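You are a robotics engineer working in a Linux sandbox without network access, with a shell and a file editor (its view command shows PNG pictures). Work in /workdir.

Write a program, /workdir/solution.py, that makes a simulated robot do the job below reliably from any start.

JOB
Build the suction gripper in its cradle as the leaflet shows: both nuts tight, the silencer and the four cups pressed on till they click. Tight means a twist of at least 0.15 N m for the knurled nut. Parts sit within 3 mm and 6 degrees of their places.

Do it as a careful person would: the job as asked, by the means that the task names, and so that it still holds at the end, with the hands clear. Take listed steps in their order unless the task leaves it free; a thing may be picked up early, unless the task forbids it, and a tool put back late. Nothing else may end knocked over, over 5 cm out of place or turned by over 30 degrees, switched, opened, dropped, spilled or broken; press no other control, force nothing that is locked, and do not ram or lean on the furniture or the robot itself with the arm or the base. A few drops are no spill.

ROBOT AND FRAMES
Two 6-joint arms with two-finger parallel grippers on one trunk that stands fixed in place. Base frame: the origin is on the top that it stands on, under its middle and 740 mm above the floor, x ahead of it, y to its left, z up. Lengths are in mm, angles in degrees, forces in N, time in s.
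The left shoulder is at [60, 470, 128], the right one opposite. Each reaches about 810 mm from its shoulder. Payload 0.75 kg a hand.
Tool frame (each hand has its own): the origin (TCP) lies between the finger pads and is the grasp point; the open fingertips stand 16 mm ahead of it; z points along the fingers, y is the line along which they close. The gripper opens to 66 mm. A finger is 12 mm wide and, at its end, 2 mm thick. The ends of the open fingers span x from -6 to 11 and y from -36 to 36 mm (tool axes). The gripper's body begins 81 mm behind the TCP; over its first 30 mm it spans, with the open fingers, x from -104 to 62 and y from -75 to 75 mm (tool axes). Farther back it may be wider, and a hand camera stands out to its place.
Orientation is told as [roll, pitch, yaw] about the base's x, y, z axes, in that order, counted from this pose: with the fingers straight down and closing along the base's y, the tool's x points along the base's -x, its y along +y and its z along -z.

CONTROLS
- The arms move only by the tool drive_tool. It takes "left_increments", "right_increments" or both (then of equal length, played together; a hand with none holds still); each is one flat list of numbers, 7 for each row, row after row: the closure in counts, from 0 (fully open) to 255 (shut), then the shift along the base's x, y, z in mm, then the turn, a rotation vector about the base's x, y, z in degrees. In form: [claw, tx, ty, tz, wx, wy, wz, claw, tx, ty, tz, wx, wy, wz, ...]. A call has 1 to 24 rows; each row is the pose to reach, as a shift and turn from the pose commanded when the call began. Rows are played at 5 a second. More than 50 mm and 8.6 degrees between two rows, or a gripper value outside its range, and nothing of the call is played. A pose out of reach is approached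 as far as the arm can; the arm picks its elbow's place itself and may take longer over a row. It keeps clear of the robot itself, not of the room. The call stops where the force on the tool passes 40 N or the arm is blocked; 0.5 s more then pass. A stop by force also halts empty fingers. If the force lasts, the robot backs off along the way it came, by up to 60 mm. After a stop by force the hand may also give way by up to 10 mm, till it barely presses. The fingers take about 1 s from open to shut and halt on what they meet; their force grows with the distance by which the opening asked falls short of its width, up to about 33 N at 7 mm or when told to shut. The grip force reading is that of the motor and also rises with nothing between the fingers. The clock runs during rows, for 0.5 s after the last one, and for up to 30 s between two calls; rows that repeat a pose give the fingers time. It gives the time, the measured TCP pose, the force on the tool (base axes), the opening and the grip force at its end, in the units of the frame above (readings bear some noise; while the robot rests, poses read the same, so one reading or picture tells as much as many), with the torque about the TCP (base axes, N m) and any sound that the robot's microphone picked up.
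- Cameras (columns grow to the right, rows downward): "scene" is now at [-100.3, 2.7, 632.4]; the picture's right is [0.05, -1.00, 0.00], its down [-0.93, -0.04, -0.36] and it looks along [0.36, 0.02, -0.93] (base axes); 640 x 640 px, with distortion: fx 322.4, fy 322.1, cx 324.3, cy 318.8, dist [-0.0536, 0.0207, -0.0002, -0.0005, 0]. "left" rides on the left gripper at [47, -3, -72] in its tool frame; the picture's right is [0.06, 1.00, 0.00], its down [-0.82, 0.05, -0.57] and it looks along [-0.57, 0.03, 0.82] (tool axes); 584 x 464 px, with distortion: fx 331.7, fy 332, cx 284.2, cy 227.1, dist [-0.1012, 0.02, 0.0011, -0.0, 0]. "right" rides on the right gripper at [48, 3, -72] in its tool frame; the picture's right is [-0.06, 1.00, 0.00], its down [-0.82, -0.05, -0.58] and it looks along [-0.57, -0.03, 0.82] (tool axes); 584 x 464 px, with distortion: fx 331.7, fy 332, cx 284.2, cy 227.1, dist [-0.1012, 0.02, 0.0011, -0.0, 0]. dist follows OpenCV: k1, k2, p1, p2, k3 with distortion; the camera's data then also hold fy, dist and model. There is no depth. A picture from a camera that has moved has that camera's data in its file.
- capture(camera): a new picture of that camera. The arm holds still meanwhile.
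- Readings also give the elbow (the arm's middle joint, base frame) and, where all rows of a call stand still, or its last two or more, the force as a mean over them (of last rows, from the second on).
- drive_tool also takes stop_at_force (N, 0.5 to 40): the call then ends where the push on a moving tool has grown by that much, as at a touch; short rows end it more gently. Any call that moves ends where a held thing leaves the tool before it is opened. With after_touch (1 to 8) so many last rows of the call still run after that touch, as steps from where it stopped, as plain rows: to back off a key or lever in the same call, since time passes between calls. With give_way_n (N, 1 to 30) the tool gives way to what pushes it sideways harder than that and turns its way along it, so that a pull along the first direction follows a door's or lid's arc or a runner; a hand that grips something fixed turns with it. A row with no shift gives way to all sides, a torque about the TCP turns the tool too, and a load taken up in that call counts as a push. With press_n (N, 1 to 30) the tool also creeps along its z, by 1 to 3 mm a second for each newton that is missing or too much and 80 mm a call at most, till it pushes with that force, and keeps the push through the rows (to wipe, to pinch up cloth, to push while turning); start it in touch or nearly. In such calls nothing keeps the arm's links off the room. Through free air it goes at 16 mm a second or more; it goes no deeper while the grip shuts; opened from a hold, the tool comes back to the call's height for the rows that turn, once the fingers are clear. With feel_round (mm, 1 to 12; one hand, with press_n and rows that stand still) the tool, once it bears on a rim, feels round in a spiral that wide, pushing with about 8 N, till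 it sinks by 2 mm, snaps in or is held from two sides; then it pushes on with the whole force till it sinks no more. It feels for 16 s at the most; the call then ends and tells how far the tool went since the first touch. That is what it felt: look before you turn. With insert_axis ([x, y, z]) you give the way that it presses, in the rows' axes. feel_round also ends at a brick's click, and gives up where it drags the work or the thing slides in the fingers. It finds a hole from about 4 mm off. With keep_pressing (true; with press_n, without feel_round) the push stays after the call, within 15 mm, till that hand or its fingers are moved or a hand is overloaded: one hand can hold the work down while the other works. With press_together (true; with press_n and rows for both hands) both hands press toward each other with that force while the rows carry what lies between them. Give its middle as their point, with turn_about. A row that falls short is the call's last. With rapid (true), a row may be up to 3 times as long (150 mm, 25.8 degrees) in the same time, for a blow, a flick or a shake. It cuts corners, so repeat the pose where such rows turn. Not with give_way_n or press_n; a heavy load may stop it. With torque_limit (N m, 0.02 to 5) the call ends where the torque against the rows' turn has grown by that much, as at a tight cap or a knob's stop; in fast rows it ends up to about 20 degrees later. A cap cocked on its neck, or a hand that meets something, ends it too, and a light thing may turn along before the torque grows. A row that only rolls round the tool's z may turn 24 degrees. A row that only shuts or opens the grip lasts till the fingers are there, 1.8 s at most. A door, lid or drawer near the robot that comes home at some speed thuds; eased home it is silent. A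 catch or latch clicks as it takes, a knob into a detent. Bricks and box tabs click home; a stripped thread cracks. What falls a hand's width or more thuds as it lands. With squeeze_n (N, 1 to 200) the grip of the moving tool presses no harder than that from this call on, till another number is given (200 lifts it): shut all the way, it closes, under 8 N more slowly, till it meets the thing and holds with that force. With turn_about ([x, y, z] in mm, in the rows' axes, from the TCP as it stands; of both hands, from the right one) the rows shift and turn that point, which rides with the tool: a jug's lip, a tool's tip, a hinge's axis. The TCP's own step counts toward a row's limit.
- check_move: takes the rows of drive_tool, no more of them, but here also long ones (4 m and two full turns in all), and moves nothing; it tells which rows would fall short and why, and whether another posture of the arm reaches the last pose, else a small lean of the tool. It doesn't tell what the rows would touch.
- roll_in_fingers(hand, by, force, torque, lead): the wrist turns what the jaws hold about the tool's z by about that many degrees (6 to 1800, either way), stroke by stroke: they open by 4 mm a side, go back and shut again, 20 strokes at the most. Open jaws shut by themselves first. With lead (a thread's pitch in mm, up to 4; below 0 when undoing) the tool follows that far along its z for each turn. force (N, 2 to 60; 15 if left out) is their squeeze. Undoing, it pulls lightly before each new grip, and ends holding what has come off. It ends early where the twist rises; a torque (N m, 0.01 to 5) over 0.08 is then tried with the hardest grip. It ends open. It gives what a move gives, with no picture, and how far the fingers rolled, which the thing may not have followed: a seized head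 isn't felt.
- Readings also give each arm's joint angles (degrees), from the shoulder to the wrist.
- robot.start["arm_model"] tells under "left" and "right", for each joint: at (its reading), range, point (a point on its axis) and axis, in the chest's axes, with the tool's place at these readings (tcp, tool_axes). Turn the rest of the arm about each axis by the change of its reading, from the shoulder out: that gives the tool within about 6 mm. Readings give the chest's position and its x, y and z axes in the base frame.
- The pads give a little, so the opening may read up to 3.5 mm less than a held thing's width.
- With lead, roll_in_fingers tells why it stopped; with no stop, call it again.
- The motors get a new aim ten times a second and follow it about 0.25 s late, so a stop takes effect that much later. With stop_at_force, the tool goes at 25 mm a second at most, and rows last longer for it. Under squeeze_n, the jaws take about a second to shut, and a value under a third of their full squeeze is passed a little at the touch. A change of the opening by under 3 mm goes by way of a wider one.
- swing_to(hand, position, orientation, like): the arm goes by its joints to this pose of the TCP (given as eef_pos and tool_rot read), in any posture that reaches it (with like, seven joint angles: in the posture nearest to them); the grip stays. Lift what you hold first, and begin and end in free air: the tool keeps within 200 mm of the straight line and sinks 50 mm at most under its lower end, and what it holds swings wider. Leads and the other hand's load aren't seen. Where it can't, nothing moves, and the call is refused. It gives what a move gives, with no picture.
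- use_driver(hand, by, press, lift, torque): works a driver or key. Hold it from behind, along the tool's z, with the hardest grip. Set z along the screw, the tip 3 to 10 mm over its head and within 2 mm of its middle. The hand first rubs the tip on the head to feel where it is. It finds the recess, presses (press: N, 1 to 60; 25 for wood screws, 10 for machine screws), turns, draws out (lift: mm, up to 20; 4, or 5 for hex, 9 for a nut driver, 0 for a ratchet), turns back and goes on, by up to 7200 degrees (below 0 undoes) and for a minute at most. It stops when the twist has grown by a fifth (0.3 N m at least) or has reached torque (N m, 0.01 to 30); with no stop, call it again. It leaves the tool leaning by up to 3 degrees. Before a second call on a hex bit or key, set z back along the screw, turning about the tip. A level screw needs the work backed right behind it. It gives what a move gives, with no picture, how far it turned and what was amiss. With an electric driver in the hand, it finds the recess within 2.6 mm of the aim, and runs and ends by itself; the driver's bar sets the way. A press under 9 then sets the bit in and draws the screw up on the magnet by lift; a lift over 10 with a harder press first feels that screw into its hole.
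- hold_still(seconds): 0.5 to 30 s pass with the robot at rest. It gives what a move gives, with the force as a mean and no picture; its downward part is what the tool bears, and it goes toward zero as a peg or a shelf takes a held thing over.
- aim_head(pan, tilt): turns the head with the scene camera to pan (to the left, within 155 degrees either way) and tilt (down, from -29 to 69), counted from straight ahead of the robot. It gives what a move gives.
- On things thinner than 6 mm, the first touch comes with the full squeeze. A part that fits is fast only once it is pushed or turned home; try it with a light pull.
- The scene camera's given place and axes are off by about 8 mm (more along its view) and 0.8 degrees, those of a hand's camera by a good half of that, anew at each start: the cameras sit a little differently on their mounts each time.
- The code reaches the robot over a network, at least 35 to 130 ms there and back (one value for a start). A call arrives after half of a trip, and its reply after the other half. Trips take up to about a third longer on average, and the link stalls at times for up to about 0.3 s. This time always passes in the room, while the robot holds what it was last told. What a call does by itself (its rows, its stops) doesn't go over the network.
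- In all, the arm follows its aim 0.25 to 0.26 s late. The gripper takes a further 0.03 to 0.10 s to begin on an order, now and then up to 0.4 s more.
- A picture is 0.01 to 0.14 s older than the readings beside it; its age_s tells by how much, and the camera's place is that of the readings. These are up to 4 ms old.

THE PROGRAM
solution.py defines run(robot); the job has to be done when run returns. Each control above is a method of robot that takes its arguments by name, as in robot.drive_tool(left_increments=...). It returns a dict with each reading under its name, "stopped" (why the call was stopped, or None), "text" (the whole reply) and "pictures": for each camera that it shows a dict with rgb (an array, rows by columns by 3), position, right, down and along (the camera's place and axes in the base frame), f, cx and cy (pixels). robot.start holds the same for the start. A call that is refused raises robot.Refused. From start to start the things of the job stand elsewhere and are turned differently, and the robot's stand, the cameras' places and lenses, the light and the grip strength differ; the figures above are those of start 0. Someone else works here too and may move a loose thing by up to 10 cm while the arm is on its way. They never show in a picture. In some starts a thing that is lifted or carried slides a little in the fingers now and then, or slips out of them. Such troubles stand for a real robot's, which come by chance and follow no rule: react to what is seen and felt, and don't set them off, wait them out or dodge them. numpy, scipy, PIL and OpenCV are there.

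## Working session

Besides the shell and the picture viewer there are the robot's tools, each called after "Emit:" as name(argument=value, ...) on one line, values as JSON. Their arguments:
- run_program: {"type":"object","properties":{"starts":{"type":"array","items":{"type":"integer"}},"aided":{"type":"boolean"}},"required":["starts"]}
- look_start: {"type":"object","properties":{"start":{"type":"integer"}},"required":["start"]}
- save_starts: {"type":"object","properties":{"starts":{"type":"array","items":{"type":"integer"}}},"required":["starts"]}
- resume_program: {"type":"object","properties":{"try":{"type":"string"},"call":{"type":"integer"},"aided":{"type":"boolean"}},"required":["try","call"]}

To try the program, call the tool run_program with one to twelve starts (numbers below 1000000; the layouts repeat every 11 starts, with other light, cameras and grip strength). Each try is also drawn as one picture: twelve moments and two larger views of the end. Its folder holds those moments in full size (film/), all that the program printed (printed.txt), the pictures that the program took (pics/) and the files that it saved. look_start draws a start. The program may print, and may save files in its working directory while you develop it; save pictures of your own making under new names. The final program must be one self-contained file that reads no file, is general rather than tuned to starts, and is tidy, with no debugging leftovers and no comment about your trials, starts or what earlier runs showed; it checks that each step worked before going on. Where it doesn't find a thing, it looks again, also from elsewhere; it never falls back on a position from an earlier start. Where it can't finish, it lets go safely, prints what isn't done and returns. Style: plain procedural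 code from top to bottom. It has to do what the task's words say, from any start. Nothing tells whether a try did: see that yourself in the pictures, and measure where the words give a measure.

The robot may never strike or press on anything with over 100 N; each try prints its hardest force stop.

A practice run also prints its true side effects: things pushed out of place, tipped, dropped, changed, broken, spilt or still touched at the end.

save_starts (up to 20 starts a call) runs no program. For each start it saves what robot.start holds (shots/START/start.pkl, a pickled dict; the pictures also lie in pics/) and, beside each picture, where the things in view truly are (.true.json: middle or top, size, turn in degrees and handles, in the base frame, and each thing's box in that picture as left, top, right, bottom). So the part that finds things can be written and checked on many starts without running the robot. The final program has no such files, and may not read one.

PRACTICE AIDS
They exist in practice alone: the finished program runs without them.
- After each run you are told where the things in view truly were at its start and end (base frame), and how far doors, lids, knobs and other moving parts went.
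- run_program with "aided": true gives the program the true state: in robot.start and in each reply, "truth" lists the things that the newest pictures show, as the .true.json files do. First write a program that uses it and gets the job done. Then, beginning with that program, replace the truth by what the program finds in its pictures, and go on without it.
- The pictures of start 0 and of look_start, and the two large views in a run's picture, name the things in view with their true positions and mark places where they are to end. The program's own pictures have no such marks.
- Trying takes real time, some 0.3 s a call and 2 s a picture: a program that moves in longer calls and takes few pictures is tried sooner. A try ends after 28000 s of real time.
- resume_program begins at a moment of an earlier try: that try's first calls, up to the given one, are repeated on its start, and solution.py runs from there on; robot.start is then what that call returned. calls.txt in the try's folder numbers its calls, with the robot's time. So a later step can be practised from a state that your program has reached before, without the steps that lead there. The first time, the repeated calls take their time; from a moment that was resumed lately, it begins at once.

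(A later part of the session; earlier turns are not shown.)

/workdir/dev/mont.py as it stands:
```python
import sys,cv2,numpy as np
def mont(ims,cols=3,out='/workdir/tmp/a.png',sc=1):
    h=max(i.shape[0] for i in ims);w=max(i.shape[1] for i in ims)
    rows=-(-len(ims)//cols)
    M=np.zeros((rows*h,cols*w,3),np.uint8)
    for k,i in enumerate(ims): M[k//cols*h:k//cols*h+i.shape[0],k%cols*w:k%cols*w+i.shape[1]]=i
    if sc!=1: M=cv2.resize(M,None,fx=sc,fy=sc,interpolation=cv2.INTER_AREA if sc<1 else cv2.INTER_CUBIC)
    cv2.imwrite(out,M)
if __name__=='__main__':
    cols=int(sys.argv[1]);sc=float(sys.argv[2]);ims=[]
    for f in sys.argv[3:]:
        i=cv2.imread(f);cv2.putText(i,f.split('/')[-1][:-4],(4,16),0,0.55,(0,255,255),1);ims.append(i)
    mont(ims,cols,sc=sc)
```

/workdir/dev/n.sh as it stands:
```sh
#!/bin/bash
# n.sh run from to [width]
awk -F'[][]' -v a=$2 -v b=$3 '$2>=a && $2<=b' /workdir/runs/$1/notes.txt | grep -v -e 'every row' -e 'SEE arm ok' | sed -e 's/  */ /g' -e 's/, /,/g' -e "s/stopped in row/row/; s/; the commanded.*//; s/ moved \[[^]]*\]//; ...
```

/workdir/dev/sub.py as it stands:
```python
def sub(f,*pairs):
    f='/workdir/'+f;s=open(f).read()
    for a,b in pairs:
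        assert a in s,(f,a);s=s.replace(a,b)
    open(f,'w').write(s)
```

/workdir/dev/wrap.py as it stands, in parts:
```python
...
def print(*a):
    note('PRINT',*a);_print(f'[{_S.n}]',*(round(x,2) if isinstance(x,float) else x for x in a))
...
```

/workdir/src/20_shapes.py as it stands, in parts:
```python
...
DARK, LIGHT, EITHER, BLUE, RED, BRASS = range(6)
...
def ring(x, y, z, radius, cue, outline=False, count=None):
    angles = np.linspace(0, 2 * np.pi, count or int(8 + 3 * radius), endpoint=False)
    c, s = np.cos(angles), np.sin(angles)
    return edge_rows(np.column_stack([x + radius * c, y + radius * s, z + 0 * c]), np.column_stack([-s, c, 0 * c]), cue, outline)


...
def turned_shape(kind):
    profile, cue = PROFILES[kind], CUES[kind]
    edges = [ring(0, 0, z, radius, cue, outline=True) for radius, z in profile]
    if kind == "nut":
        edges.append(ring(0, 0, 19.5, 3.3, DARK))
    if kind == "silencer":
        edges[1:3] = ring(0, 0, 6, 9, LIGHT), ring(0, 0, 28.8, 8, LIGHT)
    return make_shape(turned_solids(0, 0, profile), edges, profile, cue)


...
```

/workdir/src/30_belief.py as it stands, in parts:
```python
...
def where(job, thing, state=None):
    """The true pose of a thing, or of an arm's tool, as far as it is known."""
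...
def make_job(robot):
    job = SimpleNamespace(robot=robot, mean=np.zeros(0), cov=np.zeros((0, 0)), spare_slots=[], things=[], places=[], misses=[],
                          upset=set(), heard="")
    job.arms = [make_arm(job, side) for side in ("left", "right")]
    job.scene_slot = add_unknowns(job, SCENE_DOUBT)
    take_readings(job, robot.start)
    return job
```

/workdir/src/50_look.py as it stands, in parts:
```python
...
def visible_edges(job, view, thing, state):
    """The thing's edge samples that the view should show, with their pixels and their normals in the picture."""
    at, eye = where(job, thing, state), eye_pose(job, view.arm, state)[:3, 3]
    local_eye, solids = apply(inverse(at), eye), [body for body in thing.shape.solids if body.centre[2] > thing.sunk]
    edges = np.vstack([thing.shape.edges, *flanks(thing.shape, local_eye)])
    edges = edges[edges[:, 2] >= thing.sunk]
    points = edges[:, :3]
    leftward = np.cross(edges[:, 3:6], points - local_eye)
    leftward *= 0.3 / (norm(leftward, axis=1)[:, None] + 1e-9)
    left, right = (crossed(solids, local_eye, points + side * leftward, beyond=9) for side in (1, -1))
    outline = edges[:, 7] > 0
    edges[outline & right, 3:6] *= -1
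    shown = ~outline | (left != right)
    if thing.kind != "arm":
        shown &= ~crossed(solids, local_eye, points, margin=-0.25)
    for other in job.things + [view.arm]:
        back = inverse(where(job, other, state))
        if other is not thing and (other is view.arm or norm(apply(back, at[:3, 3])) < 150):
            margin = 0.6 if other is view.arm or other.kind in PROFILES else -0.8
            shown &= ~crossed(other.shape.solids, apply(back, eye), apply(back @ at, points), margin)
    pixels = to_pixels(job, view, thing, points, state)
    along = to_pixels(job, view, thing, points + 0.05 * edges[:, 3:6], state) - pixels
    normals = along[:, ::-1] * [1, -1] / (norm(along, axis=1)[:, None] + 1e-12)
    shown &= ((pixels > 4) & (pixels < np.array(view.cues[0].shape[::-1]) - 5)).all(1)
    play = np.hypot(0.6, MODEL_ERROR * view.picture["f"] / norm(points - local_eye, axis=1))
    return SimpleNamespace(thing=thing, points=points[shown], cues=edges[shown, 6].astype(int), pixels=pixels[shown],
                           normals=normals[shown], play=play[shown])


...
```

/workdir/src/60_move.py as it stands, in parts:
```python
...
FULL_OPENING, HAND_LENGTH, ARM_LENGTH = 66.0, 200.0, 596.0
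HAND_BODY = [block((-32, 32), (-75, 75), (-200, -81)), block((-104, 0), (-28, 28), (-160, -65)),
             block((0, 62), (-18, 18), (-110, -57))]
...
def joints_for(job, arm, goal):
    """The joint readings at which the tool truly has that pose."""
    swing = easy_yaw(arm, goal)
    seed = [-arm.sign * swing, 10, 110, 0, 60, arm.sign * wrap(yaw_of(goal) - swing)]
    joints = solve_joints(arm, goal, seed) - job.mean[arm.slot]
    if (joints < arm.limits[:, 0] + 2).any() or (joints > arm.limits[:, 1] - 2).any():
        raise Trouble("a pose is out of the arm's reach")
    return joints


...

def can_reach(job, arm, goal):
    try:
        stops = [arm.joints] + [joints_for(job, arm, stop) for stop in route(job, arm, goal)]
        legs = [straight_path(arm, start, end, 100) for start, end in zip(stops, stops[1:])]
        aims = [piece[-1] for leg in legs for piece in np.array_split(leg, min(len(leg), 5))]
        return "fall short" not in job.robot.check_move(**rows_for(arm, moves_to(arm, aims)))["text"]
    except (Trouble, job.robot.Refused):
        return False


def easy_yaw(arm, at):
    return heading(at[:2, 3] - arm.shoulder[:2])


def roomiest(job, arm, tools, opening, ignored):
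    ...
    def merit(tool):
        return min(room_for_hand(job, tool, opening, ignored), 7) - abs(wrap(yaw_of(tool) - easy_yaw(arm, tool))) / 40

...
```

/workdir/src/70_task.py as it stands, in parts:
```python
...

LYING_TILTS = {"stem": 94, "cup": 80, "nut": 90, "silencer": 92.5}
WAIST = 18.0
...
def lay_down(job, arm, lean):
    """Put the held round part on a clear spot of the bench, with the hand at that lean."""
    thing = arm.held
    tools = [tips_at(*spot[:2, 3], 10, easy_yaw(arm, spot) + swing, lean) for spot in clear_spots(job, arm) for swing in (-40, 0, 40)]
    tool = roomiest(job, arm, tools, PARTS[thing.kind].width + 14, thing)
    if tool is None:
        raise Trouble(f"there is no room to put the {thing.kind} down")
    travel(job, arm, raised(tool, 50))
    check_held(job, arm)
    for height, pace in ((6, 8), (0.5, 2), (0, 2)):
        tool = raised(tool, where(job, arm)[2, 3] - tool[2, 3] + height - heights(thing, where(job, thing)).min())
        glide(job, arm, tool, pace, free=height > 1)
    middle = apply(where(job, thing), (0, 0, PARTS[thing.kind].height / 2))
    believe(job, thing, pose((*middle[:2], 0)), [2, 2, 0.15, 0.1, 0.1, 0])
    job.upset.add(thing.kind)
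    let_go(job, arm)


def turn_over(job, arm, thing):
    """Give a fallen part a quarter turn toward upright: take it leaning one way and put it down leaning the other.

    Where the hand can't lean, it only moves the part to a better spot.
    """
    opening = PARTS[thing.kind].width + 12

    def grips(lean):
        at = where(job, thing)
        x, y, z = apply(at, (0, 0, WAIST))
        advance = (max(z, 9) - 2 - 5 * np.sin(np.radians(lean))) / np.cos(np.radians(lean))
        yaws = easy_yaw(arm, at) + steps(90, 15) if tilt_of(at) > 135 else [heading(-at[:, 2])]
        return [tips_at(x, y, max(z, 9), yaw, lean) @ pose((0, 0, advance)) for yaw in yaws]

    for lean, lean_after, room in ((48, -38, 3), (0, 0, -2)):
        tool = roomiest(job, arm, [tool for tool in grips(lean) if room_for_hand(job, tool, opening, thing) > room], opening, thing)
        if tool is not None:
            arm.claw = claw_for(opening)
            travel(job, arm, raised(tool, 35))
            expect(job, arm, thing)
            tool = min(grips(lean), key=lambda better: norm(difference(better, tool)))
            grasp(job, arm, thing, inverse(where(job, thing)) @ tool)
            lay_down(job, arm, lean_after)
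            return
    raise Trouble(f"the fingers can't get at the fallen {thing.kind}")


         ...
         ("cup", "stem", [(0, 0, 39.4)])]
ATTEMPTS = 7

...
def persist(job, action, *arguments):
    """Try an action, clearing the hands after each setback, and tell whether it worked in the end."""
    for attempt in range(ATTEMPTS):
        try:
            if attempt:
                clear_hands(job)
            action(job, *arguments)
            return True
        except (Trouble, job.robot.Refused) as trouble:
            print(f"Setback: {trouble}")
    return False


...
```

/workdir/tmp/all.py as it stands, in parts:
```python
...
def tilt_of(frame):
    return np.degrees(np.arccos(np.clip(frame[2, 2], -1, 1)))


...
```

Emit:
run_program(starts=[2,3,4,8], aided=true)

```text
start 2: the program ran to its end; ended at 677 s after 303 calls; force stops 0; side effects: none; picture: runs/020_start2/film.png
truly, at the start (base frame, mm): gripper body middle [235.0, -185.0, 27.0], turned 74.0 degrees; retaining plate middle [-1.0, -172.0, 19.0], turned 73.0 degrees; cup stem middle [207.0, 196.0, 30.0], turned 82.0 degrees; cup stem middle [214.0, 241.0, 30.0], turned 82.0 degrees; cup stem middle [220.0, 285.0, 30.0], turned 82.0 degrees; cup stem middle [226.0, 330.0, 30.0], turned 82.0 degrees; suction cup middle [110.0, 205.0, 20.0], turned 85.0 degrees; suction cup middle [114.0, 252.0, 20.0], turned 85.0 degrees; suction cup middle [118.0, 300.0, 20.0], turned 85.0 degrees; suction cup middle [123.0, 348.0, 20.0], turned 85.0 degrees; knurled nut middle [28.0, 131.0, 10.0], turned 102.0 degrees; knurled nut middle [-67.0, 175.0, 10.0], turned 52.0 degrees; exhaust silencer middle [8.0, 240.0, 15.0], turned 77.0 degrees; stem holder middle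 [217.0, 263.0, 8.0], turned 82.0 degrees; cup holder middle [116.0, 276.0, 7.0], turned 85.0 degrees
truly, at the end (base frame, mm): gripper body middle [235.0, -185.0, 27.0], turned 74.0 degrees; retaining plate middle [-1.0, -172.0, 19.0], turned 73.0 degrees; cup stem middle [67.0, 130.0, 6.0], turned -5.0 degrees; cup stem middle [213.0, 242.0, 30.0], turned 81.0 degrees; cup stem middle [219.0, 287.0, 30.0], turned 81.0 degrees; cup stem middle [226.0, 331.0, 30.0], turned 81.0 degrees; suction cup middle [271.0, 155.0, 10.0], turned 43.0 degrees; suction cup middle [114.0, 253.0, 20.0], turned 85.0 degrees; suction cup middle [118.0, 301.0, 20.0], turned 85.0 degrees; suction cup middle [123.0, 349.0, 20.0], turned 85.0 degrees; knurled nut middle [28.0, 131.0, 10.0], turned 102.0 degrees; knurled nut middle [184.0, 82.0, 11.0], turned 138.0 degrees; exhaust silencer middle [30.0, 180.0, 8.0], turned -96.0 degrees; stem holder middle [216.0, 265.0, 8.0], turned 81.0 degrees; cup holder middle [116.0, 277.0, 7.0], turned 85.0 degrees
[59] TROUBLE the fingers can't get at the fallen stem
[231] TROUBLE the cup does not stay upright
[265] TROUBLE the nut is not where it was seen
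[299] TROUBLE the silencer is not where it was seen
calls 303 robot s 677.2 real s 692

start 3: the program ran to its end; ended at 319 s after 224 calls; force stops 0; side effects: sg cup1 is still touched; picture: runs/020_start3/film.png
truly, at the start (base frame, mm): gripper body middle [71.0, 280.0, 27.0], turned -85.0 degrees; retaining plate middle [152.0, 256.0, 19.0], turned -96.0 degrees; cup stem middle [41.0, -160.0, 30.0], turned -117.0 degrees; cup stem middle [20.0, -200.0, 30.0], turned -117.0 degrees; cup stem middle [0.0, -240.0, 30.0], turned -117.0 degrees; cup stem middle [-21.0, -280.0, 30.0], turned -117.0 degrees; suction cup middle [119.0, -150.0, 20.0], turned -90.0 degrees; suction cup middle [119.0, -198.0, 20.0], turned -90.0 degrees; suction cup middle [120.0, -246.0, 20.0], turned -90.0 degrees; suction cup middle [120.0, -294.0, 20.0], turned -90.0 degrees; knurled nut middle [184.0, -126.0, 10.0], turned -94.0 degrees; knurled nut middle [101.0, -98.0, 10.0], turned -82.0 degrees; exhaust silencer middle [231.0, -284.0, 15.0], turned -113.0 degrees; black antistatic tote middle [500.0, 480.0, 28.0], turned -92.0 degrees; price list book middle [500.0, -370.0, 8.0], turned -96.0 degrees; black antistatic tote middle [500.0, -740.0, 28.0], turned -86.0 degrees
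truly, at the end (base frame, mm): gripper body middle [71.0, 280.0, 27.0], turned -85.0 degrees; retaining plate middle [152.0, 256.0, 19.0], turned -96.0 degrees; cup stem middle [41.0, -160.0, 30.0], turned -117.0 degrees; cup stem middle [20.0, -200.0, 30.0], turned -117.0 degrees; cup stem middle [0.0, -240.0, 30.0], turned -117.0 degrees; cup stem middle [172.0, -179.0, 24.0], turned -97.0 degrees; suction cup middle [119.0, -149.0, 20.0], turned -90.0 degrees; suction cup middle [422.0, -522.0, 80.0], turned 90.0 degrees; suction cup middle [120.0, -245.0, 20.0], turned -90.0 degrees; suction cup middle [120.0, -293.0, 20.0], turned -90.0 degrees; knurled nut middle [184.0, -126.0, 10.0], turned -94.0 degrees; knurled nut middle [101.0, -98.0, 10.0], turned -82.0 degrees; exhaust silencer middle [231.0, -284.0, 15.0], turned -113.0 degrees; price list book middle [500.0, -370.0, 8.0], turned -96.0 degrees; black antistatic tote middle [500.0, -740.0, 28.0], turned -86.0 degrees; black antistatic tote middle [500.0, 480.0, 28.0], turned -92.0 degrees
[59] stands stem
[222] TROUBLE there is no room to put the cup down
CRASH y", line 843, in drive
    raise Trouble(reply["stopped"] or "a pose is out of the arm's reach")
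<run_path>.Trouble: a pose is out of the arm's reach

calls 224 robot s 319.1 real s 365

start 4: the program ran to its end; ended at 1028 s after 490 calls; force stops 0; side effects: none; picture: runs/020_start4/film.png
truly, at the start (base frame, mm): gripper body middle [12.0, 159.0, 27.0], turned -64.0 degrees; retaining plate middle [189.0, 214.0, 19.0], turned -94.0 degrees; cup stem middle [31.0, -178.0, 30.0], turned -84.0 degrees; cup stem middle [36.0, -222.0, 30.0], turned -84.0 degrees; cup stem middle [41.0, -267.0, 30.0], turned -84.0 degrees; cup stem middle [45.0, -312.0, 30.0], turned -84.0 degrees; suction cup middle [127.0, -219.0, 20.0], turned -91.0 degrees; suction cup middle [127.0, -267.0, 20.0], turned -91.0 degrees; suction cup middle [126.0, -315.0, 20.0], turned -91.0 degrees; suction cup middle [125.0, -363.0, 20.0], turned -91.0 degrees; knurled nut middle [207.0, -212.0, 10.0], turned -88.0 degrees; knurled nut middle [310.0, -284.0, 10.0], turned -61.0 degrees; exhaust silencer middle [240.0, -340.0, 15.0], turned -63.0 degrees; price list book middle [500.0, -470.0, 8.0], turned -96.0 degrees; black antistatic tote middle [500.0, 380.0, 28.0], turned -92.0 degrees; cup holder middle [126.0, -291.0, 7.0], turned -91.0 degrees
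truly, at the end (base frame, mm): gripper body middle [12.0, 159.0, 27.0], turned -64.0 degrees; retaining plate middle [189.0, 214.0, 19.0], turned -94.0 degrees; cup stem middle [374.0, -342.0, 6.0], turned -70.0 degrees; cup stem middle [36.0, -222.0, 30.0], turned -84.0 degrees; cup stem middle [41.0, -267.0, 30.0], turned -84.0 degrees; cup stem middle [45.0, -312.0, 30.0], turned -84.0 degrees; suction cup middle [128.0, -218.0, 20.0], turned -91.0 degrees; suction cup middle [343.0, -420.0, 10.0], turned -113.0 degrees; suction cup middle [126.0, -314.0, 20.0], turned -91.0 degrees; suction cup middle [125.0, -362.0, 20.0], turned -91.0 degrees; knurled nut middle [193.0, -304.0, 11.0], turned -112.0 degrees; knurled nut middle [310.0, -284.0, 10.0], turned -61.0 degrees; exhaust silencer middle [200.0, -180.0, 8.0], turned -24.0 degrees; price list book middle [500.0, -470.0, 8.0], turned -96.0 degrees; black antistatic tote middle [500.0, 380.0, 28.0], turned -92.0 degrees; cup holder middle [127.0, -290.0, 7.0], turned -91.0 degrees
[197] TROUBLE the stem does not stay upright
[292] TROUBLE a pose is out of the arm's reach
[323] stands nut
[486] TROUBLE the silencer does not stay upright
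calls 490 robot s 1028.3 real s 1070

start 8: the program ran to its end; ended at 290 s after 160 calls; force stops 0; side effects: none; picture: runs/020_start8/film.png
truly, at the start (base frame, mm): gripper body middle [45.0, 241.0, 27.0], turned -93.0 degrees; retaining plate middle [188.0, 322.0, 19.0], turned -95.0 degrees; cup stem middle [43.0, -165.0, 30.0], turned -110.0 degrees; cup stem middle [27.0, -208.0, 30.0], turned -110.0 degrees; cup stem middle [12.0, -250.0, 30.0], turned -110.0 degrees; cup stem middle [-3.0, -292.0, 30.0], turned -110.0 degrees; suction cup middle [108.0, -134.0, 20.0], turned -85.0 degrees; suction cup middle [112.0, -182.0, 20.0], turned -85.0 degrees; suction cup middle [116.0, -230.0, 20.0], turned -85.0 degrees; suction cup middle [120.0, -278.0, 20.0], turned -85.0 degrees; knurled nut middle [230.0, -53.0, 10.0], turned -115.0 degrees; knurled nut middle [176.0, -191.0, 10.0], turned -99.0 degrees; exhaust silencer middle [293.0, -175.0, 15.0], turned -126.0 degrees; leaflet middle [451.0, 93.0, 133.0], turned -105.0 degrees; cup holder middle [114.0, -206.0, 7.0], turned -85.0 degrees; stem holder middle [20.0, -229.0, 8.0], turned -110.0 degrees
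truly, at the end (base frame, mm): gripper body middle [45.0, 241.0, 27.0], turned -93.0 degrees; retaining plate middle [188.0, 322.0, 19.0], turned -95.0 degrees; cup stem middle [43.0, -165.0, 30.0], turned -110.0 degrees; cup stem middle [27.0, -208.0, 30.0], turned -110.0 degrees; cup stem middle [12.0, -250.0, 30.0], turned -110.0 degrees; cup stem middle [-3.0, -292.0, 30.0], turned -110.0 degrees; suction cup middle [108.0, -134.0, 20.0], turned -85.0 degrees; suction cup middle [112.0, -182.0, 20.0], turned -85.0 degrees; suction cup middle [116.0, -230.0, 20.0], turned -85.0 degrees; suction cup middle [120.0, -278.0, 20.0], turned -85.0 degrees; knurled nut middle [230.0, -53.0, 10.0], turned -115.0 degrees; knurled nut middle [176.0, -191.0, 10.0], turned -99.0 degrees; exhaust silencer middle [293.0, -175.0, 15.0], turned -126.0 degrees; stem holder middle [20.0, -229.0, 8.0], turned -110.0 degrees; cup holder middle [114.0, -206.0, 7.0], turned -85.0 degrees; black antistatic tote middle [500.0, 480.0, 28.0], turned -92.0 degrees
[40] Setback: a pose is out of the arm's reach
[60] Setback: a pose is out of the arm's reach
[80] Setback: a pose is out of the arm's reach
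[100] Setback: a pose is out of the arm's reach
[120] Setback: a pose is out of the arm's reach
[140] Setback: a pose is out of the arm's reach
[160] Setback: a pose is out of the arm's reach
CRASH )
                                                                    ^^^^^^^^
AttributeError: 'types.SimpleNamespace' object has no attribute 'spot'

calls 160 robot s 290.2 real s 260
```

```bash
cd /workdir && dev/n.sh 020_start8 38 42 170; grep -h EXAMINE runs/020*/notes.txt | cut -c1-130; dev/n.sh 020_start4 62 92 150
```

```text
[38] persist/drop/fetch/glide/drive r [9.2,-293.6,84.1] [-2.4,-22.3,108.4] F [-0.7,1.7,2.4] T -0.02 w 24.2 0.1 
[39] SEE stem ok 0.81 at [ 1.7 -291.85 5.95] yaw -0.0 tilt 1.2 slot [ 5.7 -11.85 -0.05 1.09 0.4 0. ] ERR [ 4.87 -0.3 -0.55] t0 y-110 0.1s
[40] persist/drop/fetch/grasp/glide/drive r [6.8,-295.6,43.4] [-2.1,-22.0,109.1] F [0.7,-0.7,4.0] T -0.06 w 24.2 0.0 
[40] PRINT Setback: a pose is out of the arms reach
[41] persist/clear_hands/relax/drive r [6.8,-295.7,43.2] [-2.1,-22.0,109.1] F [0.4,-0.9,3.8] T -0.05 w 24.2 0.2 
[42] persist/clear_hands/set_fingers/drive r [7.1,-295.6,43.3] [-2.3,-22.0,109.0] F [0.3,0.3,-1.6] T 0.05 w 36.1 0.1 {squeeze_n: 200} 
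[58] EXAMINE 16 [0.46 0.48 0.41 0.46 0.23 0.22 0.45 0.55 0.57 0.38 0.16 0.37 0.41 0.39 0.28 1.44 1.68 1.66 1.39 0.31 0.41]
[92] EXAMINE 2 [0.51 0.51 1.76 0.44 0.45 0.43 0.46 0.5  0.46 0.47 0.61 0.6  0.52 0.38 0.44 0.51 0.42 0.42 0.52 0.47 0.47]
[126] EXAMINE 9 [0.69 0.64 0.57 0.43 0.4  0.39 0.37 0.77 1.26 1.44 1.4  1.07 0.39 0.35 0.41 0.44 0.48 0.5  0.5  0.57 0.48]
[154] EXAMINE 9 [0.63 0.58 0.52 0.43 0.43 0.45 0.34 0.76 1.35 1.52 1.48 1.18 0.42 0.39 0.36 0.48 0.46 0.48 0.51 0.53 0.49]
[181] EXAMINE 9 [0.61 0.56 0.53 0.45 0.38 0.43 0.33 0.6  1.39 1.56 1.5  1.19 0.39 0.38 0.36 0.44 0.44 0.5  0.52 0.54 0.45]
[208] EXAMINE 9 [0.64 0.59 0.52 0.45 0.41 0.42 0.37 0.65 1.39 1.55 1.51 1.2  0.4  0.39 0.39 0.46 0.42 0.5  0.52 0.53 0.46]
[264] EXAMINE 14 [0.89 0.84 0.85 0.66 0.74 0.73 0.74 0.7  0.84 0.82 0.73 0.65 0.56 0.86 0.98 0.85 0.7  0.65 0.73 0.82 0.86]
[298] EXAMINE 12 [0.58 0.53 0.49 0.8  0.67 0.48 0.43 0.43 0.41 0.41 0.46 0.95 1.03 0.81 0.49 0.46 0.4  0.49 0.56 0.54 0.82]
[58] EXAMINE 1 [1.63 1.64 0.71 0.37 0.4  0.33 0.33 0.43 0.48 0.44 0.28 0.29 0.41 0.37 0.3  0.25 0.28 0.26 0.31 0.24 0.24]
[89] EXAMINE 9 [0.51 0.55 0.57 0.46 0.43 0.45 0.4  0.97 1.26 1.28 0.95 0.4  0.4  0.45 0.46 0.48 0.55 0.48 0.42 0.5  0.43]
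[120] EXAMINE 12 [0.69 0.64 0.56 0.44 0.45 0.44 0.41 0.38 0.32 0.38 1.04 1.31 1.34 1.13 0.6  0.39 0.44 0.41 0.44 0.46 0.49]
[57] EXAMINE 15 [0.5  0.38 0.41 0.17 0.31 0.57 0.56 0.54 0.21 0.39 0.55 0.47 0.37 0.51 1.53 1.62 1.44 0.38 0.2  0.16 0.24]
[85] EXAMINE 13 [0.39 0.34 0.4  0.56 0.6  0.55 0.32 0.2  0.25 0.25 0.21 0.41 1.49 1.69 1.51 0.49 0.22 0.27 0.29 0.24 0.24]
[115] EXAMINE 13 [0.39 0.34 0.42 0.54 0.59 0.57 0.31 0.2  0.17 0.24 0.23 0.4  1.52 1.74 1.58 0.52 0.21 0.22 0.27 0.24 0.22]
[144] EXAMINE 13 [0.39 0.34 0.4  0.52 0.6  0.53 0.34 0.15 0.25 0.24 0.25 0.34 1.54 1.76 1.6  0.52 0.21 0.25 0.27 0.28 0.19]
[173] EXAMINE 13 [0.36 0.31 0.41 0.51 0.61 0.51 0.32 0.19 0.29 0.28 0.24 0.4  1.51 1.75 1.57 0.57 0.2  0.26 0.26 0.27 0.23]
[230] EXAMINE 17 [0.57 0.52 0.6  0.41 0.35 0.47 0.48 0.47 0.48 0.42 0.45 0.47 0.46 0.42 0.48 0.75 1.17 1.37 1.24 0.66 0.38]
[258] EXAMINE 13 [0.65 0.6  0.61 0.46 0.45 0.5  0.48 0.42 0.32 0.29 0.44 1.07 1.29 1.3  1.06 0.4  0.41 0.41 0.42 0.45 0.49]
[288] EXAMINE 13 [0.64 0.59 0.58 0.47 0.46 0.47 0.47 0.42 0.33 0.33 0.44 1.13 1.33 1.35 1.12 0.43 0.42 0.42 0.41 0.42 0.51]
[322] EXAMINE 0 [1.3  1.25 1.06 0.82 0.88 0.92 0.89 0.9  0.77 0.78 0.75 0.74 0.84 0.86 0.89 0.85 0.75 0.67 0.86 0.86 0.82]
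[352] EXAMINE 13 [0.77 0.72 0.65 0.6  0.93 0.84 0.55 0.54 0.47 0.5  0.4  0.45 0.82 1.07 1.04 0.61 0.39 0.38 0.44 0.45 0.47]
[380] EXAMINE 15 [0.6  0.55 0.55 0.42 0.54 0.68 0.89 0.73 0.58 0.51 0.49 0.49 0.43 0.48 1.14 1.31 1.24 0.48 0.44 0.44 0.42]
[407] EXAMINE 15 [0.64 0.59 0.59 0.41 0.54 0.65 0.84 0.72 0.62 0.55 0.44 0.43 0.44 0.48 1.14 1.33 1.24 0.52 0.45 0.4  0.44]
[435] EXAMINE 15 [0.64 0.59 0.55 0.48 0.49 0.67 0.84 0.78 0.54 0.46 0.42 0.42 0.44 0.48 1.14 1.32 1.24 0.5  0.46 0.42 0.44]
[464] EXAMINE 15 [0.57 0.52 0.55 0.41 0.52 0.73 0.92 0.78 0.53 0.47 0.41 0.39 0.42 0.46 1.1  1.28 1.2  0.51 0.45 0.38 0.4 ]
[62] SEE stem ok 0.83 at [ 186.93 -188.43 7.27] yaw -122.5 tilt 93.3 slot [26.31 -0.21 -0.04 -0.62 0.38 -2.54] ERR [-0.69 -1.21 -0.07] t94 y-36 0.1s
[63] fix/stand_up/turn_over/grasp/glide/drive r [179.6,-199.9,17.0] [0.6,0.1,56.8] F [1.1,-0.2,1.8] T 0.02 w 21.6 0.1 
[64] fix/stand_up/turn_over/grasp/settle/drive r [179.3,-199.1,18.3] [0.6,-0.2,57.1] F [2.6,3.2,0.4] T -0.05 w 21.6 0.1 
[64] SETTLE 1 [ 0.03 0.13 -0.33 -0.24 0.25 -0.12]
[65] SEE stem ok 0.87 at [ 186.99 -188.51 7.29] yaw -122.5 tilt 93.3 slot [26.38 -0.3 -0.04 -0.59 0.36 -2.51] ERR [-0.62 -1.3 -0.07] t94 y-36 0.1s
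[66] fix/stand_up/turn_over/grasp/set_fingers/drive r [179.3,-199.1,18.0] [0.6,-0.3,57.1] F [2.7,5.1,1.4] T -0.03 w 8.6 33.1 
[67] fix/stand_up/turn_over/grasp/glide/drive r [178.7,-199.8,31.6] [0.7,-0.3,57.1] F [1.6,2.8,0.0] T -0.04 w 8.6 33.0 
[68] fix/stand_up/turn_over/grasp/glide/drive r [178.1,-199.3,68.2] [0.5,-0.5,57.1] F [0.3,-0.8,-0.7] T 0.02 w 8.6 33.1 
[69] SEE stem ok 0.91 at [ 186.64 -188.37 57.76] yaw 57.6 tilt 94.1 slot [ 0.02 -0.08 -0.67 0.12 -0.66 0. ] ERR [-0.92 -1.16 0.08] t94 y-36 0.1s
[71] fix/stand_up/turn_over/lay_down/travel/glide/drive r [178.3,-200.2,92.3] [0.6,-0.3,57.6] F [-0.7,0.5,-1.7] T -0.01 w 8.6 33.5 
[72] fix/stand_up/turn_over/lay_down/travel/glide/drive r [382.6,-334.5,90.8] [1.1,0.2,21.6] F [-5.1,-2.0,-3.0] T -0.02 w 8.6 33.4 
[73] fix/stand_up/turn_over/lay_down/travel/glide/drive r [383.9,-338.5,75.7] [1.0,0.3,21.5] F [1.0,0.0,-1.6] T 0.01 w 8.6 33.1 
[74] SEE stem ok 0.91 at [ 397.24 -334.28 61.07] yaw 21.6 tilt 93.1 slot [-3.99 -0.13 -0.99 -0.22 -0.56 0. ] ERR [-0.58 -0.91 -1.22] t92 y-70 0.5s
[75] fix/stand_up/turn_over/lay_down/glide/drive r [384.0,-338.7,28.0] [0.8,0.3,21.7] F [-0.5,-0.6,-1.8] T 0.01 w 8.6 32.8 
[76] fix/stand_up/turn_over/lay_down/glide/drive r [384.6,-338.6,21.5] [0.8,0.0,21.6] F [6.8,1.7,-0.5] T 0.01 w 8.6 32.9 
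[77] fix/stand_up/turn_over/lay_down/glide/drive r [384.7,-338.1,21.2] [0.7,-0.1,21.5] F [2.5,1.5,0.0] T 0.04 w 8.6 33.2 
[78] fix/stand_up/turn_over/lay_down/let_go/relax/drive r [384.7,-338.1,21.2] [0.7,-0.1,21.6] F [2.3,0.7,-0.4] T 0.02 w 8.6 33.0 
[79] fix/stand_up/turn_over/lay_down/let_go/set_fingers/drive r [384.7,-338.1,21.2] [0.7,-0.1,21.6] F [1.3,0.9,-1.3] T -0.01 w 19.6 0.0 
[80] fix/stand_up/turn_over/lay_down/let_go/back_off/glide/drive r [384.1,-337.6,65.6] [0.9,-0.4,21.7] F [-0.3,0.8,-0.9] T 0.01 w 19.6 0.1 
[81] fix/stand_up/examine/hover/travel/glide/drive r [384.0,-337.7,91.5] [0.9,-0.4,21.8] F [1.1,1.3,-0.8] T -0.02 w 66.0 0.0 
[82] fix/stand_up/examine/hover/travel/glide/drive r [361.3,-365.2,101.9] [1.0,-0.7,56.5] F [0.1,-0.2,-0.4] T 0.02 w 66.0 0.0 
[84] fix/stand_up/examine/hover/travel/glide/drive r [347.3,-335.5,98.4] [-0.2,0.9,-12.9] F [-0.4,0.4,-3.5] T 0.02 w 66.0 0.0 
[85] EXAMINE 13 [0.39 0.34 0.4 0.56 0.6 0.55 0.32 0.2 0.25 0.25 0.21 0.41 1.49 1.69 1.51 0.49 0.22 0.27 0.29 0.24 0.24]
[86] SEE stem ok 0.85 at [ 397.74 -333.07 7.55] yaw -158.2 tilt 94.0 slot [-0.24 0.38 -0.05 -0.01 0.02 1.78] ERR [-1.03 -0.77 -0.08] t94 y-71 0.2s
[87] fix/stand_up/turn_over/roomiest/can_reach right hand would fall short: row 6,7,8,9,10 (row 6: the arm cant take that pose from this posture; shor
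[89] fix/stand_up/turn_over/travel/glide/drive r [385.6,-334.7,90.1] [1.7,0.6,21.4] F [2.1,1.1,-1.0] T -0.04 w 22.2 0.0 
[90] fix/stand_up/turn_over/travel/glide/drive r [383.7,-338.4,52.9] [0.8,0.0,21.5] F [-0.6,1.2,-1.0] T 0.0 w 22.2 0.1 
[91] SEE stem ok 0.85 at [ 398.82 -332.89 7.53] yaw -158.2 tilt 94.0 slot [ 0.85 0.54 -0.07 -0.01 0.02 1.83] ERR [ 0.06 -0.61 -0.1 ] t94 y-71 0.1s
[92] fix/stand_up/turn_over/grasp/glide/drive r [383.9,-338.9,16.8] [0.7,0.5,21.4] F [2.9,0.9,-1.1] T -0.05 w 22.2 0.0 
```

```bash
cd /workdir && python3 - <<'P'
import pickle
s,l=pickle.load(open('runs/020_start8/log.pkl','rb'));print(l[39][2]['text'][:700]);print(l[36][2]['text'][:300])
s,l=pickle.load(open('runs/020_start4/log.pkl','rb'));print(l[86][2]['text'][:600])
P
grep -h 'fall short' runs/0{18,20}*/notes.txt | sed 's/.*fall short: row [0-9,]* (row [0-9]*//; s/[0-9]\+/N/g' | cut -c1-50 | sort | uniq -c; dev/n.sh 020_start3 120 135 230;  dev/n.sh 020_start4 288 293 230
```

```text
time_s: 85.1
left_eef_pos: [330.5, 485.8, 221.1]
left_tool_rot: [6.0, 0.5, -2.5]
left_wrist_force: [0.7, -0.3, 0.3]
left_ft_torque: [-0.03, -0.04, -0.03]
left_width: 66.0
left_grasp_force: 0.1
left_joint angles: [1.1, -16.5, 0.0, 109.0, -6.0, 87.9, -1.2]
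left_elbow: [31.9, 471.0, 432.8]
right_eef_pos: [6.8, -295.6, 43.4]
right_tool_rot: [-2.1, -22.0, 109.1]
right_wrist_force: [0.7, -0.7, 4.0]
right_ft_torque: [-0.24, -0.06, -0.06]
right_width: 24.2
right_grasp_force: 0.0
right_joint angles: [109.5, -38.0, 0.0, 163.1, -4.2, 33.0, 3.9]
right_elbow: [105.9, -600.1, 400.8]
right hand out of reach, approached as far as the arm can: row 10 (row 10: the arm would meet the robot's body; short by 6.0
every row is in reach
right hand would fall short: row 6, 7, 8, 9, 10 (row 6: the arm can't take that pose from this posture; short by 7.0 mm and 2.0 degrees; another posture of the arm reaches the last pose)
      1 : the arm can't take that pose from this posture; 
     28 : the arm would meet the robot's body; short by N.
      4 [N]     carry/roomiest/can_reach left hand would f
     28 [N]     fetch/choose_grip/roomiest/can_reach left 
     40 [N]     fetch/choose_grip/roomiest/can_reach right
     90 [N]     fix/stand_up/turn_over/lay_down/roomiest/c
      4 [N]     fix/stand_up/turn_over/roomiest/can_reach 
[120] EXAMINE 12 [0.69 0.64 0.56 0.44 0.45 0.44 0.41 0.38 0.32 0.38 1.04 1.31 1.34 1.13 0.6 0.39 0.44 0.41 0.44 0.46 0.49]
[121] SEE cup ok 0.70 at [ 437.84 -522.44 8.49] yaw -186.8 tilt 80.0 slot [ 0.4 -0.49 -0.01 0. 0.03 -6.76] ERR [ 6.11 -3.04 0.58] t75 y90 0.3s
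[123] fix/stand_up/turn_over/travel/glide/drive r [414.8,-518.0,87.3] [4.2,-47.0,-11.7] F [0.9,1.4,0.7] T -0.14 w 35.6 0.1 
[124] fix/stand_up/turn_over/travel/glide/drive r [413.7,-519.9,52.2] [3.0,-47.0,-10.6] F [-1.2,0.8,2.9] T 0.01 w 35.6 0.2 
[125] SEE cup ok 0.76 at [ 436.31 -522.19 8.55] yaw -186.7 tilt 79.9 slot [-1.14 -0.24 0.06 0. 0.07 -6.73] ERR [ 4.58 -2.8 0.65] t75 y90 0.2s
[126] fix/stand_up/turn_over/grasp/glide/drive r [413.4,-519.0,18.9] [3.5,-47.4,-11.5] F [-1.1,0.9,0.2] T -0.07 w 35.6 0.1 
[127] fix/stand_up/turn_over/grasp/settle/drive r [413.0,-519.6,17.8] [3.1,-47.3,-11.1] F [-0.3,1.0,-3.7] T -0.04 w 35.6 0.2 
[127] SETTLE 1 [-0.34 0.64 -0.3 0.18 -0.02 -0.1 ]
[128] SEE cup ok 0.97 at [ 436.54 -523.1 8.55] yaw -186.5 tilt 79.9 slot [-0.92 -1.2 0.06 0. 0.07 -6.51] ERR [ 4.8 -3.76 0.65] t75 y90 0.1s
[129] fix/stand_up/turn_over/grasp/set_fingers/drive r [413.1,-520.5,18.0] [3.3,-47.3,-11.9] F [-0.8,-0.8,0.2] T 0.1 w 22.1 27.7 
[130] fix/stand_up/turn_over/grasp/glide/drive r [413.4,-522.3,31.7] [3.3,-47.5,-12.6] F [0.9,-1.0,-4.1] T 0.06 w 22.1 28.1 
[131] fix/stand_up/turn_over/grasp/glide/drive r [412.7,-517.4,66.7] [4.1,-46.9,-11.7] F [-3.3,0.0,-2.7] T -0.01 w 22.1 28.2 
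[132] SEE cup ok 0.94 at [ 436.24 -521.05 57.22] yaw -6.3 tilt 77.8 slot [ 0.16 -0.05 -0.49 -0.01 1.81 0. ] ERR [ 4.58 -4.77 0.75] t75 y92 0.1s
[133] fix/stand_up/turn_over/lay_down/roomiest/can_reach right hand would fall short: row 2,3 (row 2: the arm cant take that pose from this posture; short by 4.0 mm and 2.0 degrees; another posture of the 
[134] fix/stand_up/turn_over/lay_down/roomiest/can_reach right hand would fall short: row 2,3 (row 2: the arm cant take that pose from this posture; short by 4.0 mm and 2.0 degrees; another posture of the 
[135] fix/stand_up/turn_over/lay_down/roomiest/can_reach right hand would fall short: row 2,3 (row 2: the arm cant take that pose from this posture; short by 4.0 mm and 2.0 degrees; another posture of the 
[288] EXAMINE 13 [0.64 0.59 0.58 0.47 0.46 0.47 0.47 0.42 0.33 0.33 0.44 1.13 1.33 1.35 1.12 0.43 0.42 0.42 0.41 0.42 0.51]
[289] SEE cup ok 0.70 at [ 358.31 -417.61 8.49] yaw -169.8 tilt 80.0 slot [ 1.1 0.32 -0.01 -0.01 0.03 -9.8 ] ERR [3.68 0.3 0.58] t75 y-113 0.4s
[291] fix/stand_up/turn_over/travel/glide/drive r [336.1,-421.6,90.3] [1.5,-47.0,8.8] F [1.0,0.9,1.5] T 0.05 w 35.9 0.1 
[292] fix/stand_up/turn_over/travel/glide/drive r [337.6,-422.4,86.9] [0.8,-47.3,9.1] F [-0.3,-2.2,3.4] T 0.15 w 35.9 0.0 
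[292] PRINT TROUBLE a pose is out of the arms reach
[293] fix/clear_hands/relax/drive r [337.4,-422.4,86.2] [0.8,-47.3,9.1] F [3.2,-0.3,1.7] T 0.05 w 35.9 0.1 
```

```bash
cd /workdir && grep -h 'SEE \(nut\|sil\)' runs/0{19,20}*/notes.txt | grep -v ' t[0-9] y' | sed 's/ at .*tilt/ tilt/; s/moved.*ERR/ERR/; s/  */ /g' | head -24; python3 dev/mont.py 4 1 runs/020_start2/ov/{0265_nut,0299_silencer}.jpg runs/020_start4/ov/{0323_nut,0353_silencer,0381_silencer,0231_cup}.jpg runs/019_start1/ov/{0152_nut,0167_silencer}.jpg
```

```text
[152] SEE nut ok 0.88 tilt 180.0 ERR [-2.9 -1.34 0. ] t180 y24 0.1s
[162] SEE silencer ok 0.57 tilt 92.5 ERR [-2.24 -0.93 0.58] t91 y66 0.4s
[167] SEE silencer MISS 0.49 tilt 92.5 ERR [-2.24 -0.92 0.58] t91 y66 0.2s
[265] SEE nut MISS 0.30 tilt 90.0 ERR [ 4.82 -0.4 0.8 ] t63 y138 0.3s
[299] SEE silencer MISS 0.49 tilt 92.5 ERR [8.69 0.27 0.6 ] t91 y-96 0.3s
[323] SEE nut ok 0.65 tilt 0.0 ERR [-3.66 -0.07 -1. ] t63 y-112 0.3s
[353] SEE silencer ok 0.56 tilt 92.5 ERR [-0.57 1.09 0.58] t91 y-61 0.3s
[357] SEE silencer ok 0.59 tilt 92.5 ERR [-0.35 0.87 0.56] t91 y-61 0.2s
[360] SEE silencer ok 0.59 tilt 92.5 ERR [0.04 1.15 0.56] t91 y-61 0.1s
[364] SEE silencer ok 0.74 tilt 91.8 ERR [-0.03 0.52 0.85] t91 y-62 0.6s
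[369] SEE silencer ok 0.58 tilt 91.4 ERR [0.09 0.87 0.36] t90 y-25 0.7s
[381] SEE silencer ok 0.60 tilt 92.5 ERR [-0.06 0.71 0.59] t91 y-24 0.3s
[385] SEE silencer ok 0.66 tilt 92.5 ERR [-0.15 1.43 0.61] t91 y-24 0.1s
[387] SEE silencer ok 0.59 tilt 92.5 ERR [-0.34 1.85 0.63] t91 y-24 0.2s
[391] SEE silencer ok 0.62 tilt 92.3 ERR [0.69 1.74 1.06] t91 y-23 0.6s
[396] SEE silencer ok 0.57 tilt 92.2 ERR [0.18 1.49 0.8 ] t91 y-23 0.7s
[408] SEE silencer ok 0.65 tilt 92.5 ERR [-0.29 1.1 0.59] t91 y-24 0.3s
[412] SEE silencer ok 0.66 tilt 92.5 ERR [0.02 1.5 0.58] t91 y-24 0.1s
[415] SEE silencer ok 0.61 tilt 92.5 ERR [0.08 1.51 0.59] t91 y-24 0.1s
[419] SEE silencer ok 0.58 tilt 91.9 ERR [0.46 1.29 0.32] t91 y-24 1.0s
[424] SEE silencer ok 0.58 tilt 91.5 ERR [0.62 1.16 0.52] t91 y-24 0.7s
[436] SEE silencer ok 0.63 tilt 92.5 ERR [-0.13 1.67 0.59] t91 y-23 0.3s
[440] SEE silencer ok 0.64 tilt 92.5 ERR [0.3 2.24 0.57] t91 y-23 0.1s
[444] SEE silencer ok 0.61 tilt 92.5 ERR [0.28 2.38 0.59] t91 y-23 0.1s
```

View /workdir/tmp/a.png

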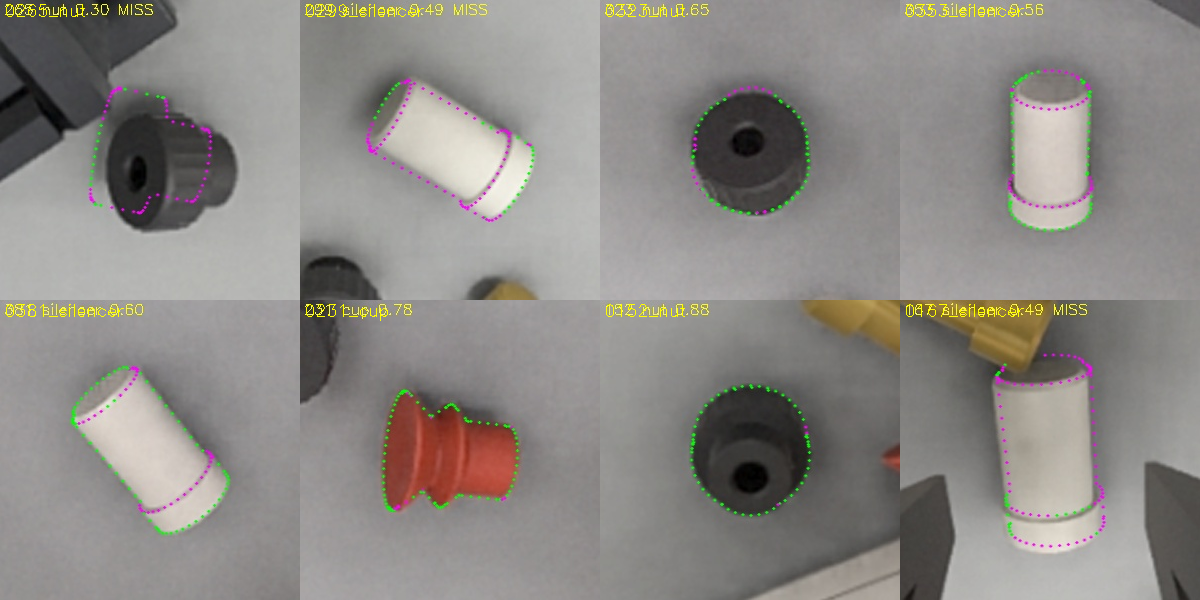

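```bash
cd /workdir && PYTHONPATH=dev python3 - <<'P'
from sub import sub
sub('src/20_shapes.py',("        edges.append(ring(0, 0, 19.5, 3.3, DARK))","        edges += [ring(0, 0, 19.5, 3.3, DARK), ring(0, 0, 0, -3.3, DARK)]"))
sub('src/50_look.py',("    points = edges[:, :3]\n    leftward","    if tilt_of(at) > 60:\n        # A face is light only while it looks up.\n        edges[edges[:, 6] == LIGHT, 6] = DARK\n    points = edges[:, :3]\n    leftward"))
sub('src/30_belief.py',('upset=set(), heard="")','upset=set(), heard="", swing=0)'))
sub('src/60_move.py',("or (joints > arm.limits[:, 1] - 2).any():","or (joints > arm.limits[:, 1] - 2).any() or joints[4] < LEAST_WRIST_BEND:"),
("HAND_BODY = [","LEAST_WRIST_BEND = 14.0\nHAND_BODY = ["),
('''        return "fall short" not in''','''        aims += [stops[-1] + (0, shoulder, 1.2, 0, 0, 0) for shoulder in (-1, 1)]
        return "fall short" not in'''),
("def can_reach(job, arm, goal):\n",'def can_reach(job, arm, goal):\n    """Whether the arm can go to that pose and still has some play there."""\n'),
("- easy_yaw(arm, tool))) / 40","- easy_yaw(arm, tool) - job.swing)) / 40"))
sub('src/70_task.py',('{"stem": 94, "cup": 80, "nut": 90, "silencer": 92.5}','{"stem": 94, "cup": 75, "nut": 63, "silencer": 91}'),
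("for swing in (-40, 0, 40)]","\n             for swing in (-75, -45, 45, 75)]"),
("    for lean, lean_after, room in ((48, -38, 3), (0, 0, -2)):","    angle = min(tilt_of(where(job, thing)), 86)\n    for lean, lean_after, room in ((0.56 * angle, -0.44 * angle, 3), (0, 0, -2)):"),
("    for attempt in range(ATTEMPTS):\n","    for attempt, swing in enumerate(SWINGS):\n        job.swing = swing\n"),
("ATTEMPTS = 7","# For each attempt at a step, the turn of the wrist that it favours.\nSWINGS = (0, 0, 45, -45, 90, -90, 0)"))
P
sed -i 's/ *$//' src/*.py; dev/mk.sh dev/x_drop.py
```

```text
Traceback (most recent call last):
  File "<string>", line 1, in <module>
    import solution
  File "/workdir/solution.py", line 244, in <module>
    SHAPES = {kind: turned_shape(kind) for kind in PROFILES}
                    ~~~~~~~~~~~~^^^^^^
  File "/workdir/solution.py", line 182, in turned_shape
    edges += [ring(0, 0, 19.5, 3.3, DARK), ring(0, 0, 0, -3.3, DARK)]
                                           ~~~~^^^^^^^^^^^^^^^^^^^^^
  File "/workdir/solution.py", line 142, in ring
    angles = np.linspace(0, 2 * np.pi, count or int(8 + 3 * radius), endpoint=False)
ValueError: Number of samples, -1, must be non-negative.
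```

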